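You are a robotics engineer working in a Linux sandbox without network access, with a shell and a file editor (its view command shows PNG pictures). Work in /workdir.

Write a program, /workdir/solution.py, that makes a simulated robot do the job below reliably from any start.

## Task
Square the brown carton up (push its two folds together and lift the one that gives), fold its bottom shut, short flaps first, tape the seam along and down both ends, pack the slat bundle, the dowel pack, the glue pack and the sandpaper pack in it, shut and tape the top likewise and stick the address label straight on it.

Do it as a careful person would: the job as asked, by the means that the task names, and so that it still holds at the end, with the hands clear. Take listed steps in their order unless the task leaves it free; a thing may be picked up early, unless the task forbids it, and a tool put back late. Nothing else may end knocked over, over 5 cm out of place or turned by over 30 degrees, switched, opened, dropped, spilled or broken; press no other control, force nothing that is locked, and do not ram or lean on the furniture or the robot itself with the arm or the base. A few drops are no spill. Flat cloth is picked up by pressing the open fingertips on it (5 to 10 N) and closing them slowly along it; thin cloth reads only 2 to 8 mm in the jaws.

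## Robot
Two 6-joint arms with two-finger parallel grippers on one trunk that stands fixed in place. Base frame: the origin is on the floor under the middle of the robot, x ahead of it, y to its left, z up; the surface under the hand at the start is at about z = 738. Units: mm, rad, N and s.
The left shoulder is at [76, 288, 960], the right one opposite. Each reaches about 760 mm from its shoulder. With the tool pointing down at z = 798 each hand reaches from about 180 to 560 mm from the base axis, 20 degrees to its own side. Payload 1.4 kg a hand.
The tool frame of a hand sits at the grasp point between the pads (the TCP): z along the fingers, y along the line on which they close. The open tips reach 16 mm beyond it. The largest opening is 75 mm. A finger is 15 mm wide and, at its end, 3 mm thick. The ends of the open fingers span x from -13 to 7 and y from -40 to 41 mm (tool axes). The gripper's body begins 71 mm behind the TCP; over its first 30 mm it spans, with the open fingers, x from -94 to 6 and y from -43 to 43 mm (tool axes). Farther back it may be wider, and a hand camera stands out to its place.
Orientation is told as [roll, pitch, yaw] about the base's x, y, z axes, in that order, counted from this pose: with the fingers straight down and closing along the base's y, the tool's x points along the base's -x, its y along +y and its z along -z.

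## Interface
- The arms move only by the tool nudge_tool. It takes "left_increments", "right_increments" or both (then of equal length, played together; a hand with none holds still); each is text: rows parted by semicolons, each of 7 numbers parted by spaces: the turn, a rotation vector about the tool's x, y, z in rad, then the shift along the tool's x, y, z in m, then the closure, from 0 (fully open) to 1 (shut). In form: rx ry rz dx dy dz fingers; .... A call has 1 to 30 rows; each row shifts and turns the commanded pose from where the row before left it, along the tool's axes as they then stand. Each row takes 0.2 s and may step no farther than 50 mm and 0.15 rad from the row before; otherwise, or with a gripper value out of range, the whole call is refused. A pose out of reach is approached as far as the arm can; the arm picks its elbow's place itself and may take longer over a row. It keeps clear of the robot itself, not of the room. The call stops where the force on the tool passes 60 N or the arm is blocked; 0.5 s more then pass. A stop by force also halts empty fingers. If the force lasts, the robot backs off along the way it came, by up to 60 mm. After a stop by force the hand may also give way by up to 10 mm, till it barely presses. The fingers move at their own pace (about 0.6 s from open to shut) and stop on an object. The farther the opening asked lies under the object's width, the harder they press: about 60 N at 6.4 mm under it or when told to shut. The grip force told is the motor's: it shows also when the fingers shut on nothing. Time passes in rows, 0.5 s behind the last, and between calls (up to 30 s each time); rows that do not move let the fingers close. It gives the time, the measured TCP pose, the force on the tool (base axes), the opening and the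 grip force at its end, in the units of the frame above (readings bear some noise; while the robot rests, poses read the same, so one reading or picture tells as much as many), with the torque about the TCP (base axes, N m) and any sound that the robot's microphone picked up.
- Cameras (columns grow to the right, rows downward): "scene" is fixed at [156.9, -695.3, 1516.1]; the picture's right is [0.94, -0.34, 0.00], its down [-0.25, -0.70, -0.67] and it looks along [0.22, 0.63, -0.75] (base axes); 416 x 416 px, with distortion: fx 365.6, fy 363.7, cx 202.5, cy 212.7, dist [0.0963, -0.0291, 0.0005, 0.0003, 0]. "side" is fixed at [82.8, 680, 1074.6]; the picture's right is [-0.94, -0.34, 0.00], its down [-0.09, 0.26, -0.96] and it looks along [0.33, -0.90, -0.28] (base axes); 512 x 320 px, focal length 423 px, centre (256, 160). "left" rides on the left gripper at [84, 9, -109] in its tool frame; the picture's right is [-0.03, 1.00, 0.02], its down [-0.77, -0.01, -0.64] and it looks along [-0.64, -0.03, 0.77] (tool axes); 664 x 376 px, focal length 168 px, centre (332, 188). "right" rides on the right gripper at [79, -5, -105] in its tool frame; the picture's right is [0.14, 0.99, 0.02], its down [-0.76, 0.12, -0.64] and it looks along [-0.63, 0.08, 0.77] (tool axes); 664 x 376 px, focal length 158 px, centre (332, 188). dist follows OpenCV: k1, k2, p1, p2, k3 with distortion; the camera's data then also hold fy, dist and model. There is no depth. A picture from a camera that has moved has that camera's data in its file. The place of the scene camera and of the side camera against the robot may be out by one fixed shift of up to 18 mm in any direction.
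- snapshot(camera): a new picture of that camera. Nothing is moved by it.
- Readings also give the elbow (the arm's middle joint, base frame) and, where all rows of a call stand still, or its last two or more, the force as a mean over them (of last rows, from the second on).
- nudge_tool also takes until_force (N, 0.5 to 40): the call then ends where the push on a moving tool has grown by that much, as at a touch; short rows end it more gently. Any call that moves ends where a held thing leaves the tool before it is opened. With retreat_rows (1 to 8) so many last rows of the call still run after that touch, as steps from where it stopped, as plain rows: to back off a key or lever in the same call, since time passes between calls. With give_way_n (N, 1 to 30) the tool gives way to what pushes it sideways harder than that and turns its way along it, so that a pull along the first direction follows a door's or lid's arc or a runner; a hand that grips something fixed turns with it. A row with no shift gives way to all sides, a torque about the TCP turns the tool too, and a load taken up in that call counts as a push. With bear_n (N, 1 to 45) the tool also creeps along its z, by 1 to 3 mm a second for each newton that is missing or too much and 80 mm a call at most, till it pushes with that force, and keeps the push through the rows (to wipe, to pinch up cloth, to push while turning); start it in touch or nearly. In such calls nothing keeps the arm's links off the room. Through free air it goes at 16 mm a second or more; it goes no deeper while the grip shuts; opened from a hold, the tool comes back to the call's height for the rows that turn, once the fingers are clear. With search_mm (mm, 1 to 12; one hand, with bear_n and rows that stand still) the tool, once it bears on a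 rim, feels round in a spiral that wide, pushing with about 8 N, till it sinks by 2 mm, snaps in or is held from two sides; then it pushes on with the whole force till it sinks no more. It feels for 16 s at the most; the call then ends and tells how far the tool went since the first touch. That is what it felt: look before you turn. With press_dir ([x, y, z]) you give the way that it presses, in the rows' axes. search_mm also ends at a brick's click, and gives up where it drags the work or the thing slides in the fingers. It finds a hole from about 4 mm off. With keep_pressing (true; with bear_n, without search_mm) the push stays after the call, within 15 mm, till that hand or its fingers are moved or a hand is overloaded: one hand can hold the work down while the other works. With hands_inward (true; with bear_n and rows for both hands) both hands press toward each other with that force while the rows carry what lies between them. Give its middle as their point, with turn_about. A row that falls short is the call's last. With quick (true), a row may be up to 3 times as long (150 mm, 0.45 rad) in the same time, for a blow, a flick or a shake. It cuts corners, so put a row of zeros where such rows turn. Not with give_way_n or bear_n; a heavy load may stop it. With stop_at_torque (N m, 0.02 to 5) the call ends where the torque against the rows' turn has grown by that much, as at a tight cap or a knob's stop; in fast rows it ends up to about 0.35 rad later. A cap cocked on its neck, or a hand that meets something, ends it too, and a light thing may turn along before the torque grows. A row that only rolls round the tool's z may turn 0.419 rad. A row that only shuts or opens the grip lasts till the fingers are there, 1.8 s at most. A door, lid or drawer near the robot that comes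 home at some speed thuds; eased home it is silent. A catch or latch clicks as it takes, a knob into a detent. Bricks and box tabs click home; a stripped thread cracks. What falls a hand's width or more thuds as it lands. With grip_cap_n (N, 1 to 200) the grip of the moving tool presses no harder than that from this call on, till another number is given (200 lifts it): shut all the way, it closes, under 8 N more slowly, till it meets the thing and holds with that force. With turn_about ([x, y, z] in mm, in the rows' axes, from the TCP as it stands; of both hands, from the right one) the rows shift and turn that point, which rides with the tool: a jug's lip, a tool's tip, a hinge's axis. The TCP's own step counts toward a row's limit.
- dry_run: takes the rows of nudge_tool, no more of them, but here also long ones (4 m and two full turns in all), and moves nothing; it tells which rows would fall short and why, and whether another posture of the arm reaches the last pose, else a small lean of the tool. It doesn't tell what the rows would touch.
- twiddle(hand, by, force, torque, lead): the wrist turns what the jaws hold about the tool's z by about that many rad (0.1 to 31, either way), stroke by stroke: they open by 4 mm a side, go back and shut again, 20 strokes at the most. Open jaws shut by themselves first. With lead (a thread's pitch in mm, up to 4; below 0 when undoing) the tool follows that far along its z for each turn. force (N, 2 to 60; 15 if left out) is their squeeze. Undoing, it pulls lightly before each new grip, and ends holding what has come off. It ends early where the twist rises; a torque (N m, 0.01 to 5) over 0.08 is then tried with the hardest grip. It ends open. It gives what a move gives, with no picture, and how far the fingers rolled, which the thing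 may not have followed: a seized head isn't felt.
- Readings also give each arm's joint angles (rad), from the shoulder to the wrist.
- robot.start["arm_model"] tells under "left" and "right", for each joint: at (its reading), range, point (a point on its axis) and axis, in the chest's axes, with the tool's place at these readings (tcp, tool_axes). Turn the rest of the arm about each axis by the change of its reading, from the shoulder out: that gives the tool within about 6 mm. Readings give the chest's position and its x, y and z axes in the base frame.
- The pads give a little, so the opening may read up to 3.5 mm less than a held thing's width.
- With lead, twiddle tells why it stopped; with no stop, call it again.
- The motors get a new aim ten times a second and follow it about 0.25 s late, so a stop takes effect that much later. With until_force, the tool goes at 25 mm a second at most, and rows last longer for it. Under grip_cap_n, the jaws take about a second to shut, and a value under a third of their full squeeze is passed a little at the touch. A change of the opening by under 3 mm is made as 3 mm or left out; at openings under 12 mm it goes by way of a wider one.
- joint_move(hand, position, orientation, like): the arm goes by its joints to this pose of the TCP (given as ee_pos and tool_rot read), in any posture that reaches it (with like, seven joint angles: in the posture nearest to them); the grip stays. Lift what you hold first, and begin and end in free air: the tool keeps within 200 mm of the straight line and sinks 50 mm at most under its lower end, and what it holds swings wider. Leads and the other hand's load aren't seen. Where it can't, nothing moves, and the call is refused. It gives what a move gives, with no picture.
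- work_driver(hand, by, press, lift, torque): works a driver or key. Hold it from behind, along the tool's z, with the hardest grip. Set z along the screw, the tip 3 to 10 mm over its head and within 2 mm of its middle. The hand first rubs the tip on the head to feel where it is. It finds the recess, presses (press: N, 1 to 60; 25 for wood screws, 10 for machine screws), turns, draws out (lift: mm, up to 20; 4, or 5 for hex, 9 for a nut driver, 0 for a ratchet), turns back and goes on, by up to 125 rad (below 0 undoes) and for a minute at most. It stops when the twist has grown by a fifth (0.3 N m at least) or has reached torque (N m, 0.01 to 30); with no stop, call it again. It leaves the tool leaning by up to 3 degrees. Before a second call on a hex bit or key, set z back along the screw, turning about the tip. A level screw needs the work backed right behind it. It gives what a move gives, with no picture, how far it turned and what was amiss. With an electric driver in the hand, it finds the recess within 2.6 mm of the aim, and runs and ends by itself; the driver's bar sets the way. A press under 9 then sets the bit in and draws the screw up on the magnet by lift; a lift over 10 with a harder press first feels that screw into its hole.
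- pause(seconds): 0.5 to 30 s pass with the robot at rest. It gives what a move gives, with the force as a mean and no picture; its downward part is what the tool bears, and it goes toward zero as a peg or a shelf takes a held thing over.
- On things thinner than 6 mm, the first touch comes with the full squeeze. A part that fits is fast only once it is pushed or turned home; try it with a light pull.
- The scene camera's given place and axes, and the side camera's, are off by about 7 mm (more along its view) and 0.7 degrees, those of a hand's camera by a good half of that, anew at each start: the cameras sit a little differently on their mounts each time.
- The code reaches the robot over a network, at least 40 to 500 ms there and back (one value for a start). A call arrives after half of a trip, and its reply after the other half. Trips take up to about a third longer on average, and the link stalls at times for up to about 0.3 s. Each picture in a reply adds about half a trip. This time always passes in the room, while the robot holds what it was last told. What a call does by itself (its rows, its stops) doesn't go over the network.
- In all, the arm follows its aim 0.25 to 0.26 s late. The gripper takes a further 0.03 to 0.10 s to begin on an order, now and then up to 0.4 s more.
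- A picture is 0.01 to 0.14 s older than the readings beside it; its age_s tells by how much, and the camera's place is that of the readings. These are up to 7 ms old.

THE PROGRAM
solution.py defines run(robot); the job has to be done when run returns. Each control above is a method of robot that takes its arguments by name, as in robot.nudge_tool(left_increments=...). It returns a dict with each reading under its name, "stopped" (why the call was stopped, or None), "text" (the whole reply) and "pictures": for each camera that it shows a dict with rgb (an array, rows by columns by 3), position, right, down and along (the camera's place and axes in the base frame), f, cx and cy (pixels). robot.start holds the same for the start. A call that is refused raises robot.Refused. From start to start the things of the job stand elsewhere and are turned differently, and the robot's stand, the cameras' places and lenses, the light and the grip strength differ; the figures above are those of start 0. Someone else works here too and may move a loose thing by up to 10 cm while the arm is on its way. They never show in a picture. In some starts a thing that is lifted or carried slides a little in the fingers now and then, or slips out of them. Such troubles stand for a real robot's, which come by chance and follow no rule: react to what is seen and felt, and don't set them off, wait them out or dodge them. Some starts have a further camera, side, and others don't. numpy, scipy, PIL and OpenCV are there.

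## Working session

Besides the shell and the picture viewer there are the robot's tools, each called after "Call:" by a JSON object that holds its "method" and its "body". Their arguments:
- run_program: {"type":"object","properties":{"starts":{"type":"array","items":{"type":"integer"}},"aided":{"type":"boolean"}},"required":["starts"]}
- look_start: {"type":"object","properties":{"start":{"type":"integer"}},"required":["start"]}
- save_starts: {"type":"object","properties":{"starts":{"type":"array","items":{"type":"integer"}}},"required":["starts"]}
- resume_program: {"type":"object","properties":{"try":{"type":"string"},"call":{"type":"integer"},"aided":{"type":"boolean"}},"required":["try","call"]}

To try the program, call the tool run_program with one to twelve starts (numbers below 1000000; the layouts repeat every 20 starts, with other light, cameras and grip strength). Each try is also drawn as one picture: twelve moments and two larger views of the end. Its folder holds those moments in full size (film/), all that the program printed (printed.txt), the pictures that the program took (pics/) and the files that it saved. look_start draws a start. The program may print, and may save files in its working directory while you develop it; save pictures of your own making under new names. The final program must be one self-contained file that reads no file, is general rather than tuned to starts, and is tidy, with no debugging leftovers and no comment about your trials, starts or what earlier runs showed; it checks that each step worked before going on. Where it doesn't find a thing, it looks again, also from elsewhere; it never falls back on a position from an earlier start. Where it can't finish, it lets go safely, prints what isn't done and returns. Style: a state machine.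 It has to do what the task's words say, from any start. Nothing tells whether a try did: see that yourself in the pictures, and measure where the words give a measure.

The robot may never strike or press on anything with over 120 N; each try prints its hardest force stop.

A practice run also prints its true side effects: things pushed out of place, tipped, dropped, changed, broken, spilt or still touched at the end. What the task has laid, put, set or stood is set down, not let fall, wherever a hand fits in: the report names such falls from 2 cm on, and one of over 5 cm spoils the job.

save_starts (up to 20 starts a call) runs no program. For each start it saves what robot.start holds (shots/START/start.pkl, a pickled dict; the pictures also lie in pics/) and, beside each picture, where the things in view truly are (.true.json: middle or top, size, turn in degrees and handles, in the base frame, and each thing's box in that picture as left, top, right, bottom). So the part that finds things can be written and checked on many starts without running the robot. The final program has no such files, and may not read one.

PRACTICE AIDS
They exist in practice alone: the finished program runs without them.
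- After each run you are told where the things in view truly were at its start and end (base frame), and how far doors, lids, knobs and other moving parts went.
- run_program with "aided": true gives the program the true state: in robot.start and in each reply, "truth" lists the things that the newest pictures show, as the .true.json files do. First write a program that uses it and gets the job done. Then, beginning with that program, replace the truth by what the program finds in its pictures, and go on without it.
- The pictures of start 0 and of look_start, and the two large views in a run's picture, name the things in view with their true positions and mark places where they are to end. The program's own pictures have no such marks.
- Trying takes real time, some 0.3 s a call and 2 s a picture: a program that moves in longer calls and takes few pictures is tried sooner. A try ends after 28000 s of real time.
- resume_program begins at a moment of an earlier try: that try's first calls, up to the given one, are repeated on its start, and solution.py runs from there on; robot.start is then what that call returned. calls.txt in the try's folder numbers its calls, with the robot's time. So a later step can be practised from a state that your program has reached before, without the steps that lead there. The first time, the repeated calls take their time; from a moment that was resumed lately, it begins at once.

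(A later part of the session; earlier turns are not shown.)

View /workdir/pics/z.png

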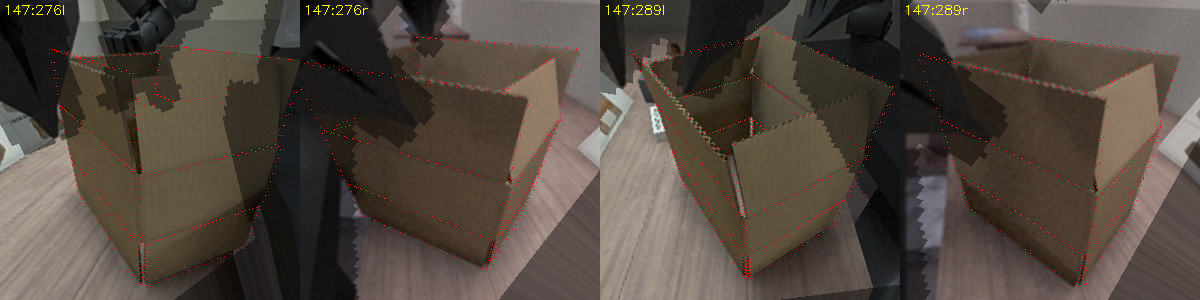

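```bash
cd /workdir/dev; ls; wc -l *.py | tail -40
```

```text
a.sh
arms.py
bench.py
bench_059.bak
bench_073.bak
bench_083.bak
body.py
c.sh
c1.py
c2.py
c3.py
c4.py
cal.pkl
carton.py
cb.py
cd.py
clean_082.py
cmd.py
dbg.py
design.py
ed.py
f1.py
f2.py
fake.py
final.sh
find.py
fk.sh
found.pkl
fv.py
g1.py
g2.py
g3.py
g4.py
gauge.pkl
gun.py
hook.py
job.py
job_059.bak
job_073.bak
job_083.bak
k1.py
k2.py
kin.py
l1.py
l2.py
l3.py
l4.py
l5.py
l6.py
l7.py
lay.pkl
lay.py
lk.py
lv.py
m.sh
m1.py
m2.py
mk.sh
mkx.sh
o.sh
old
pf.py
pk.py
plan.py
q1.py
q2.py
q3.py
q4.py
q5.py
q6.py
r.sh
rb.py
sets.py
sheet.py
sight.py
sight_060.bak
smoke.py
sq.py
sq2.py
st.py
su.py
sv.py
t2.py
t3.py
t4.py
t5.py
things.py
things_073.bak
top.py
tp.py
tq.py
ve.py
viz.py
w1.py
x1.py
x_flip1.py
x_flip2.py
x_pad.py
xlib.py
    22 lk.py
     7 lv.py
    12 m1.py
     7 m2.py
    13 pf.py
     7 pk.py
    72 plan.py
     7 q1.py
     8 q2.py
    10 q3.py
     5 q4.py
    14 q5.py
     9 q6.py
    19 rb.py
    26 sets.py
    24 sheet.py
   176 sight.py
    17 smoke.py
    14 sq.py
    22 sq2.py
    10 st.py
    15 su.py
    35 sv.py
    28 t2.py
    11 t3.py
    15 t4.py
    23 t5.py
   114 things.py
    20 top.py
    15 tp.py
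     9 tq.py
    16 ve.py
    33 viz.py
     8 w1.py
    16 x1.py
    33 x_flip1.py
    37 x_flip2.py
    30 x_pad.py
   232 xlib.py
  6251 total
```

```bash
cd /workdir/dev; sed -n 1,330p job.py
```

```text
# ---------------------------------------------------------------- the job
SHORT, LONG = (0, 2), (1, 3)
END = {"right": 0, "left": 2}           # the carton's side that each hand works on
BROAD = {"right": 3, "left": 1}
FLAP_GRIPS = [pinches(reach - 20, FLAP - 14) for reach in REACH_OF_WALL[::-1]] * 2
BACKING = [(0, -14, gap, 0) for gap in (22, 0, 0, 0, 0, 30)]
TAPING_GRIP = frame((-45, -17.5, -4), turn(EY, rad(-10)) @ turn(EZ, math.pi) @ DOWN)
GRIPS_ON_HANDLE = [(x, -17.5, -3, pitch) for x, pitch in ((-115, -48), (-100, -32), (-85, -15), (-68, 0), (-66, 15), (-66, 30), (-66, 42))]
GRIPS_ON_ROLL = [(35, 9, 30, pitch) for pitch in range(-60, 61, 20)]
ROLLER = placed(140.5, -49.5, 0, rad(45))
# The roller's way, from the middle of the carton's top: along the seam, up, the gun's tilt, and its push along and up.
UP_THE_WALL = [(165, -65, 45, 0, 0), (140, -65, 45, 0, 0), (137, -65, 45, -5, 0), (137, -32, 45, -5, 0), (137, -4, 45, -5, 0),
               (143, 8, 45, 0, 0), (140, 36, 45, 0, 0)]
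ALONG_THE_TOP = [(106, 36, 40, 0, 0), (106, 11, 40, 0, 0), (106, 13, 40, 0, -4), (68, 13, 40, 0, -4), (25, 13, 40, 0, -4),
                 (-18, 13, 40, 0, -4), (-12, 50, 40, 0, 0)]
# The pads' way as the carton is turned over: out from its end, ahead of its middle and above the table.
TIPPING = [(30, -66, 149), (0, -66, 149), (0, -52, 237), (0, -48, 205), (0, -4, 173), (0, 0, 153), (30, 0, 153)]
LABEL_GRIPS = np.array([placed(-47, -aside * math.sin(slant), 0) @ about(1, rad(dip)) @ about(2, slant) @ frame((0, 0, 0), aim(EX, flip * EY))
                        @ placed(3, 0, -9) for slant in np.radians(range(-75, 76, 15)) for aside in (10, 26) for dip in (32, 25, 38) for flip in (1, -1)])
LABEL_SPOTS = np.array([placed(0, aside, 0, yaw) for aside in (42, -42) for yaw in (0, math.pi)])
HANGING_LABEL = vec(*[(x, y, z) for x, z in ((-5, -35), (10, -80)) for y in (-28, 0, 28)])
LAYING = placed(vec(66, 62, 45, 25, 10, 0), 0, vec(130, 100, 80, 58, 38, 19))
DABS = [(25, 0), (-10, 0), (-42, -22), (-42, 22), (0, 24), (42, 22), (42, -22), (0, -24)]
MOST_SETBACKS, MOST_VISITS = 6, {"clear_space": 35, "stand_up": 60, "ready_gun": 35, "pack": 40, "recover": 70}


def stroke(angle, deepest, distance, force):
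    """Steps that push a flap over and let it back: its angle, the fingertips' distance from its hinge and its face, and their push."""
    first, last = math.degrees(angle), 0.53 * deepest
    return [(first, 58, 22, 0), (first, 58, 0, 0), (first + 12, 60, 0, 0.6 * force), (deepest, distance, 0, force),
            (last, 54, 0, 0), (last, 54, 30, 0)]


def lower_pad(turns):
    return TIP - np.sign(turns[..., 2, 1, None]) * EY * WIDEST / 2


def top_of(carton):
    return carton.pose() @ placed(0, 0, TOP)


def gun_poses(carton, rows, grip=TAPING_GRIP):
    along, up, tilt = np.transpose(rows)[:3]
    return top_of(carton)[..., None, :, :] @ placed(along, 0, up) @ about(0, SQUARE) @ about(2, -np.radians(tilt)) @ inverse(ROLLER) @ grip


def gun_options(carton):
    poses = gun_poses(carton, UP_THE_WALL[::3] + ALONG_THE_TOP[2::3])
    return Options(poses.reshape(-1, *poses.shape[-3:]), 22, np.column_stack([apply(inverse(TAPING_GRIP), GUN_BALLS[:, :3]), GUN_BALLS[:, 3] - 6]))


def taping_options(carton):
    """The right hand's way with the gun, and how the open left one may hold both flaps down meanwhile."""
    holds = np.array([placed(along, 0, 4, rad(heading)) @ about(1, rad(-tilt)) @ about(2, math.pi * flip) @ frame(-DOWN @ TIP, DOWN)
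                      for along in (-72, -84, -96) for heading in (0, -15, 15, 30) for tilt in (0, 12, 24, 36) for flip in (0, 1)])
    return {"right": gun_options(carton),
            "left": Options(np.repeat((top_of(carton) @ holds)[:, None], 5, 1), WIDEST, liking=20 * np.abs(holds[:, 1, 1]) + holds[:, 0, 3] / 4)}


def gun_grips(side, rolls):
    """Grips from above for a gun that rests on this side, and how much each is liked. On its edge it can be taken by its roll too."""
    x, y, up, pitch, roll, flip = np.transpose([(*row, roll, flip) for row in GRIPS_ON_HANDLE + GRIPS_ON_ROLL * (side % 2)
                                                for roll in rolls for flip in (0, math.pi)])
    grips = placed(x, y, 0) @ about(0, np.radians(roll - 90 * side)) @ about(1, -np.radians(pitch)) @ placed(0, 0, up, flip) @ frame((0, 0, 0), DOWN)
    return grips, -np.abs(x + 40) / 4 - np.abs(pitch) / 10 - 0.7 * np.abs(roll)


def gun_core(gun):
    """The part of the gun's roll that a hand has to keep off, even while the fingers are about the roll."""
    return [(gun.pose @ placed(35, 9, 0), vec(40, 40, 14))]


def squaring_poses(place):
    """The hands beside the folds of the flat carton, and the right one pushing it over."""
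    lean = lambda tilt: place[..., :3, :3] @ aim((math.sin(rad(tilt)), 0, -math.cos(rad(tilt))), -EY)
    at = lambda x, z, tilt: frame((place @ (x, 0, z, 1))[..., :3] - lean(tilt) @ TIP, lean(tilt))
    return {"left": np.stack([at(-228, 45, 50), at(-228, 0, 50), at(-207, 0, 50)], -3),
            "right": np.stack([at(228, 45, -50), at(228, 0, -50), at(-25, 165, -50)], -3)}


def drawn_out(T):
    return shifted(T, T[..., :3, 2] * (-36, -36, 0))


def pinning_options(spot, holding):
    """The left fingertips pin the label while the right hand draws out from where it holds it; then they go all over it."""
    points = apply(spot, [(50, 0, 70), (25, 0, 0), (25, 0, 0), (-42, 22, 0), (-42, -22, 0)])
    return {"right": Options(np.array([[holding, holding, drawn_out(holding)] + [tool_pose("right", ASIDE)] * 2]), 12),
            "left": Options(tips_at(points, TURNS), liking=-10 * TURNS[:, 2, 2])}


class Job(Bench):
    """The states of the job. Each one looks at how things stand, does one step if that is needed, and names the next state."""

    def __init__(self, robot):
        super().__init__(robot)
        self.views, self.places = [], {}
        self.strips, self.label_grip, self.label_spot, self.label_stuck = 0, None, None, False
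        self.visits, self.setbacks, self.interrupted = Counter(), Counter(), None

    def end_in_work(self):
        return "top" if self.carton.other_flaps else "bottom"

    # ------------------------------------------------------------ getting ready
    def survey(self):
        arms = self.arms
        unknown = [(np.eye(4), vec(2000, 2000, 825)), (placed(1550, 0, 0), vec(1000, 2000, 1020))]
        for hand in sorted(HANDS, key=lambda h: -SIDE[h] * arms.tip(h)[1]):
            arms.travel(hand, tool_pose(hand, HOME), unknown)
            arms.grip(hand, 0)
        swing = -0.01 * len(self.views) * np.eye(6)[0]
        for q in SURVEY:
            paths = {h: arms.route(h, tool_pose(h, q + swing), unknown + [(placed(0, -1000 * SIDE[h], 0), vec(2000, 1000, 3000))], True) for h in HANDS}
            arms.move({h: path or arms.aimed[h] for h, path in paths.items()}, step=45)
            self.views += [arms.look(h) for h in HANDS]
        self.take_stock(self.views)
        self.views = []
        return self.choose_places

    def choose_places(self):
        grid = lambda xs, ys, yaws: placed(*np.transpose(list(itertools.product(xs, ys, [self.floor], np.radians(yaws)))))
        packs, gun = [self.things[name] for name in PACKS], self.things["tape gun"]
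        fixed = self.around(*packs)
        borne = lambda places, x, y: np.all([self.on_table((places @ (a, b, 0, 1))[:, :3]) for a in (-x, x) for b in (-y, y)], 0)

        def clear(places, x, y):
            rim = np.array([(a, b, 20, 1) for a in np.linspace(-x, x, 9) for b in np.linspace(-y, y, 5)])
            return np.min([gap_to_box((places @ rim.T).swapaxes(1, 2), *box).min(1) for box in fixed[1:]], 0)

        places = grid(range(320, 441, 20), range(-60, 141, 20), range(-100, -79, 5))
        score = np.min([rate(h, Options(poses), [fixed] * 3) for h, poses in squaring_poses(places).items()]
                       + [clear(places, 205, 136), 100 * borne(places, 240, 45)], 0)
        score -= [apart(T, placed(380, 0, self.floor, -SQUARE)) / 30 + apart(T, self.carton.place()) / 100 for T in places]
        self.places["flat"] = places[score.argmax()]
        places = grid(range(340, 441, 10), range(-80, 101, 10), range(-80, -54, 5))
        shut = Carton(0, 0, self.floor, 0, other_flaps=SQUARE)
        taping = [rate("right", gun_options(shut.moved(places @ placed(along, aside, 0, aside / 150))), [self.around(*packs, gun)] * 5)
                  for along in (-15, 15) for aside in (-15, 15)]
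        score = np.minimum(clear(places, 124, 89) / 3, AMPLE) + np.min(taping, 0).clip(max=12) + 100 * borne(places, 110, 75)
        self.places["work"] = places[np.argmax(score - [apart(T, placed(380, -10, self.floor, rad(-65))) / 8 for T in places])]
        self.places["facing"] = placed(*self.places["work"][:3, 3], rad(-88))
        return self.clear_space

    def work_zones(self):
        """Where nothing may lie while the carton is worked on."""
        zones = [(self.places["work"] @ about(2, yaw), vec(180, 125, 0)) for yaw in (0, SQUARE)]
        if self.carton.pitch and not self.carton.other_flaps:
            zones += [(self.places["flat"] @ placed(0, 15, 0), vec(345, 105, 0))] + [(blend(self.carton.place(), self.places["flat"], s), vec(210 + 15 * s, 140 + 15 * s, 0))
                                                                   for s in (0.3, 0.65, 1)]
        return zones

    def is_handy(self, pack, poses, rating=10):
        """Whether a hand can take the pack from straight above at these poses."""
        grips = pack_grips(pack)[0][:2]
        options = Options(shifted(poses[:, None, None] @ grips[:, None], vec(0, 55)[:, None] * EZ).reshape(-1, 2, 4, 4), self.jaws_for(pack))
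        return np.max([rate(h, options, [self.around(pack)] * 2).reshape(-1, 2) for h in HANDS], (0, 2)) > rating

    def shift_pack(self, pack):
        """Takes a pack to a handy place out of the way, or rakes it nearer; tells whether either could be done."""
        in_the_way = not self.is_free(pack, pack.pose, self.work_zones(), -30)
        return self.carry_aside(pack, in_the_way, 20, 540) or self.rake(pack, in_the_way) or self.carry_aside(pack, in_the_way, 6, 570)

    def carry_aside(self, pack, anywhere, margin, reach):
        zones, (grips, liking) = self.work_zones(), pack_grips(pack)
        goals = placed(*np.transpose(list(itertools.product(range(200, 660, 20), range(-640, 641, 20), [pack.pose[2, 3]],
                                                            np.radians(range(0, 180, 20))))))
        goals = goals[self.is_free(pack, goals, [(T, half + 8) for T, half in zones], margin) & (goals[:, 1, 3] * pack.pose[1, 3] > -20000)
                      & (np.hypot(goals[:, 0, 3] - 60, np.abs(goals[:, 1, 3]) - 300) < reach)]
        if not len(goals):
            return False
        handy, roomy = self.is_handy(pack, goals, 22), self.is_free(pack, goals, [(T, half + 25) for T, half in zones], 32)
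        offsets = (np.unique(goals[:, :3, 3], axis=0) - goals[:, None, :3, 3]) @ goals[:, :3, :2]
        share_of_room = (np.abs(offsets) < pack.half[:2] + 45).all(-1).mean(1)
        cost = (np.linalg.norm(goals[:, :2, 3] - pack.pose[:2, 3], axis=1) + np.hypot(goals[:, 0, 3] - 330, np.abs(goals[:, 1, 3]) - 420) / 2
                + 400 * ~handy + 200 * ~roomy + 600 * share_of_room)
        order = np.argsort(cost)
        order = order[handy[order] | anywhere]
        order = np.r_[order[:20], order[20::1 + len(order) // 80]]
        if not len(order):
            return False
        goals, cost = np.vstack([goals[order], goals[order] @ about(2, math.pi)]), np.tile(cost[order], 2)
        options, scenes = self.carry_options(pack, grips, liking - cost[:, None] / 40, goals, 55), [self.scene(pack)] * 4
        hand = self.handiest(options, scenes)
        if rate(hand, options[hand], scenes).max() < ENOUGH:
            return False
        goal, grip = divmod(self.plan({hand: options[hand]}, scenes, f"move the {pack.name}")[hand], len(grips))
        self.pick(pack, hand, grips[grip], 55)
        self.go({hand: above(hand, goals[goal] @ grips[grip], 55)})
        self.put_down(hand, goals[goal])
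        self.visits[pack.name] += 3
        self.check_on(pack, hand)
        return True

    def rake(self, pack, anywhere):
        hand = "left" if pack.pose[1, 3] > 0 else "right"
        inward = (vec(60, 300 * SIDE[hand], 0) - pack.pose[:3, 3]) * (1, 1, 0)
        steps = [turn(EZ, rad(angle)) @ unit(inward) * length for angle in range(-60, 61, 15) for length in range(40, 201, 20)]
        zones = () if anywhere else self.work_zones()
        steps = [s for s in steps if self.is_free(pack, shifted(pack.pose, np.linspace(s / 2, 1.1 * s, 5)), zones, 12).all()]
        if np.linalg.norm(inward) < 480 or not steps:
            return False
        goal = shifted(pack.pose, min(steps, key=lambda s: abs(np.linalg.norm(inward - s) - 440)))

        def check():
            self.check_on(pack, hand)
            return pack.pose

        axis = np.abs(inward @ pack.pose[:3, :2]).argmax()
        out = -np.sign(inward @ pack.pose[:3, axis]) * np.eye(3)[axis]
        contacts = {hand: (pack.half * out + (pack.half[2] - 16) * EZ, out)}
        if choose(self.shove_options(pack.pose, goal, contacts, 0.45)[0], [self.scene(pack)] * 5)[0] < ENOUGH:
            return False
        self.shove(pack.pose, goal, contacts, 0.45, 0.0, lambda T: self.scene(pack), check)
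        pack.pose = goal
        self.visits[pack.name] += 1
        self.examine(pack)
        return True

    def clear_space(self):
        """Takes the packs out of the carton's way, and brings in those that would be hard to reach past it."""
        zones = self.work_zones()
        packs = [self.things[name] for name in PACKS]
        laid_out = abs(self.carton.shear) < rad(75) or apart(self.carton.place(), self.places["flat"]) < 28
        in_the_way = [pack for pack in packs if self.visits[pack.name] < 10 and not self.is_free(pack, pack.pose, zones, -30)]
        far_off = [pack for pack in packs if laid_out and self.visits[pack.name] < 3 and not self.is_handy(pack, pack.pose[None])]
        if any(self.shift_pack(pack) for pack in in_the_way + far_off):
            return self.clear_space
        return self.square if laid_out else self.lay_out

    def lay_out(self):
        self.slide_carton(self.places["flat"])
        return self.clear_space

    # ------------------------------------------------------------ squaring and standing up
    def square(self):
        if abs(self.carton.shear) < rad(25):
            return self.stand_up
        if self.carton.shear > rad(62):
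            self.open_folds()
        self.push_over()
        self.inspect()
        return self.square

    def open_folds(self):
        """Pushes the two folds together, lifts the right one and raises its wall to past upright."""
        arms = self.arms
        poses = squaring_poses(self.carton.place())
        for hand in HANDS:
            arms.grip(hand, 0)
        self.go({h: poses[h][0] for h in HANDS})
        self.glance()
        place = self.carton.place()
        turns = {h: T[0, :3, :3] for h, T in squaring_poses(place).items()}
        beside = lambda h, out, up: self.touching(h, turns[h], apply(place, (-SIDE[h] * out, 0, up)))
        table = self.feel_table(lambda h, up: beside(h, 226, up))
        wanted = np.clip(table["right"], -2, 3) + (5, 4.2, 6)[int(self.setbacks["square"]) % 3]
        height = wanted + 1
        for _ in range(4):
            arms.move({"left": [beside("left", out, table["left"] - 2) for out in (220, 214, 197)],
                       "right": [beside("right", out, height + up) for out, up in ((224, 14), (214, 0), (197, 0))]}, step=5)
            too_high = arms.tip("right")[2] - self.floor - wanted
            if abs(too_high) < 1.4:
                break
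            height -= too_high
        left, right = (arms.tip(h) for h in HANDS)
        span = lambda: np.linalg.norm(arms.tip("right") - arms.tip("left"))
        flat_span, pivot = span(), right - 172 * place[:3, 0] - left

        def let_down(why):
            arms.move({"right": [beside("right", 205, 20), beside("right", 245, 10)]}, step=10)
            raise Trouble(why)

        def raise_to(angle, force):
            hinge = pivot + left + place[:3, 0] * ((arms.tip("left") - left) @ place[:3, 0])
            tip = hinge + 172 * place[:3, :3] @ (math.cos(rad(angle)), 0, math.sin(rad(angle)))
            arms.move({"right": self.touching("right", turns["right"], tip, force * unit(left - tip))}, step=7)
            if np.linalg.norm(arms.tip("left") - left) > 48 or arms.tip("left")[2] > left[2] + 6:
                let_down("the left fingers have slipped off the fold")
            if force >= 10 and arms.force("right") @ place[:3, 0] < 4:
                let_down("the right fingers have slipped off the fold")

        for angle, force in ((0, 5), (8, 7), (8, 12), (9, 16), (10, 20), (11, 24), (12, 28)):
            raise_to(angle, force)
            if span() < flat_span - 6.5:
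                break
        for angle, force in ((22, 10), (35, 6), (50, 4)):
            raise_to(angle, force)
        if span() > flat_span - 20:
            let_down("the fold hasn't given")
        self.carton = self.carton.moved(place @ placed(-87 + 56, 0, 0))._replace(shear=rad(40))
        for angle in (65, 80, 95, 110):
            raise_to(angle, 3)
        arms.wait(2)
        for angle in (95, 80, 65, 55):
            raise_to(angle, 0)
        self.carton = self.carton.moved(place @ placed(-87 + 55, 0, 0))._replace(shear=rad(39))
        arms.move({h: drawn_back(arms.aimed[h], 40) for h in HANDS})
        self.inspect()
        if self.carton.shear > rad(62):
            raise Trouble("the carton hasn't opened")

    def push_over(self):
        """Takes the lying carton's upper fold between open fingers, and holds it far past square so that it springs back to square."""
        arms = self.arms
        foot_of = lambda carton: carton.place() @ placed(122 - 87 * math.sin(carton.shear), 0, 3)
        tilted = lambda tilt: foot[:3, :3] @ aim((math.sin(rad(tilt)), 0, -math.cos(rad(tilt))), -EY)

        def straddling(angle, force=0.0, out=0.0):
            fold = apply(foot @ about(1, -rad(angle)), (172, 0, -3))
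            between_tips = foot[:3, :3] @ (out - 20 - 29 / math.tan(rad(max(angle, 55))), 0, out / 7 - 15)
            return self.touching("right", tilted(-35), fold + between_tips, -force * EZ)

        stopping = lambda out, up: self.touching("left", tilted(48), apply(foot, (-248 - out, 0, up)))
        foot, first = foot_of(self.carton), 90 - math.degrees(self.carton.shear)
        arms.grip("left", 0)
        arms.grip("right", 50)
        self.go({"right": drawn_back(straddling(first, out=22), 60), "left": stopping(20, 45)})
        self.glance()
        foot = foot_of(self.carton)
        arms.move({"left": [stopping(15, 4), stopping(0, -1)]}, step=15)
        arms.move({"right": [drawn_back(straddling(first, out=22), back) for back in (60, 0)]
                   + [straddling(angle) for angle in np.linspace(first, 116, 10)] + [straddling(116, 7)]}, step=15)
        arms.move({"left": [stopping(40, 15), stopping(130, 55)]}, step=20)
        arms.move({"right": [straddling(angle, 7) for angle in np.linspace(116, 137, 5)]})
        arms.wait(7)
        arms.move({"right": [straddling(angle) for angle in np.linspace(135, 80, 12)] + [drawn_back(straddling(80), 60)]})
        self.carton = self.carton.moved(foot @ placed(-107, 0, 0))._replace(shear=rad(10))
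```

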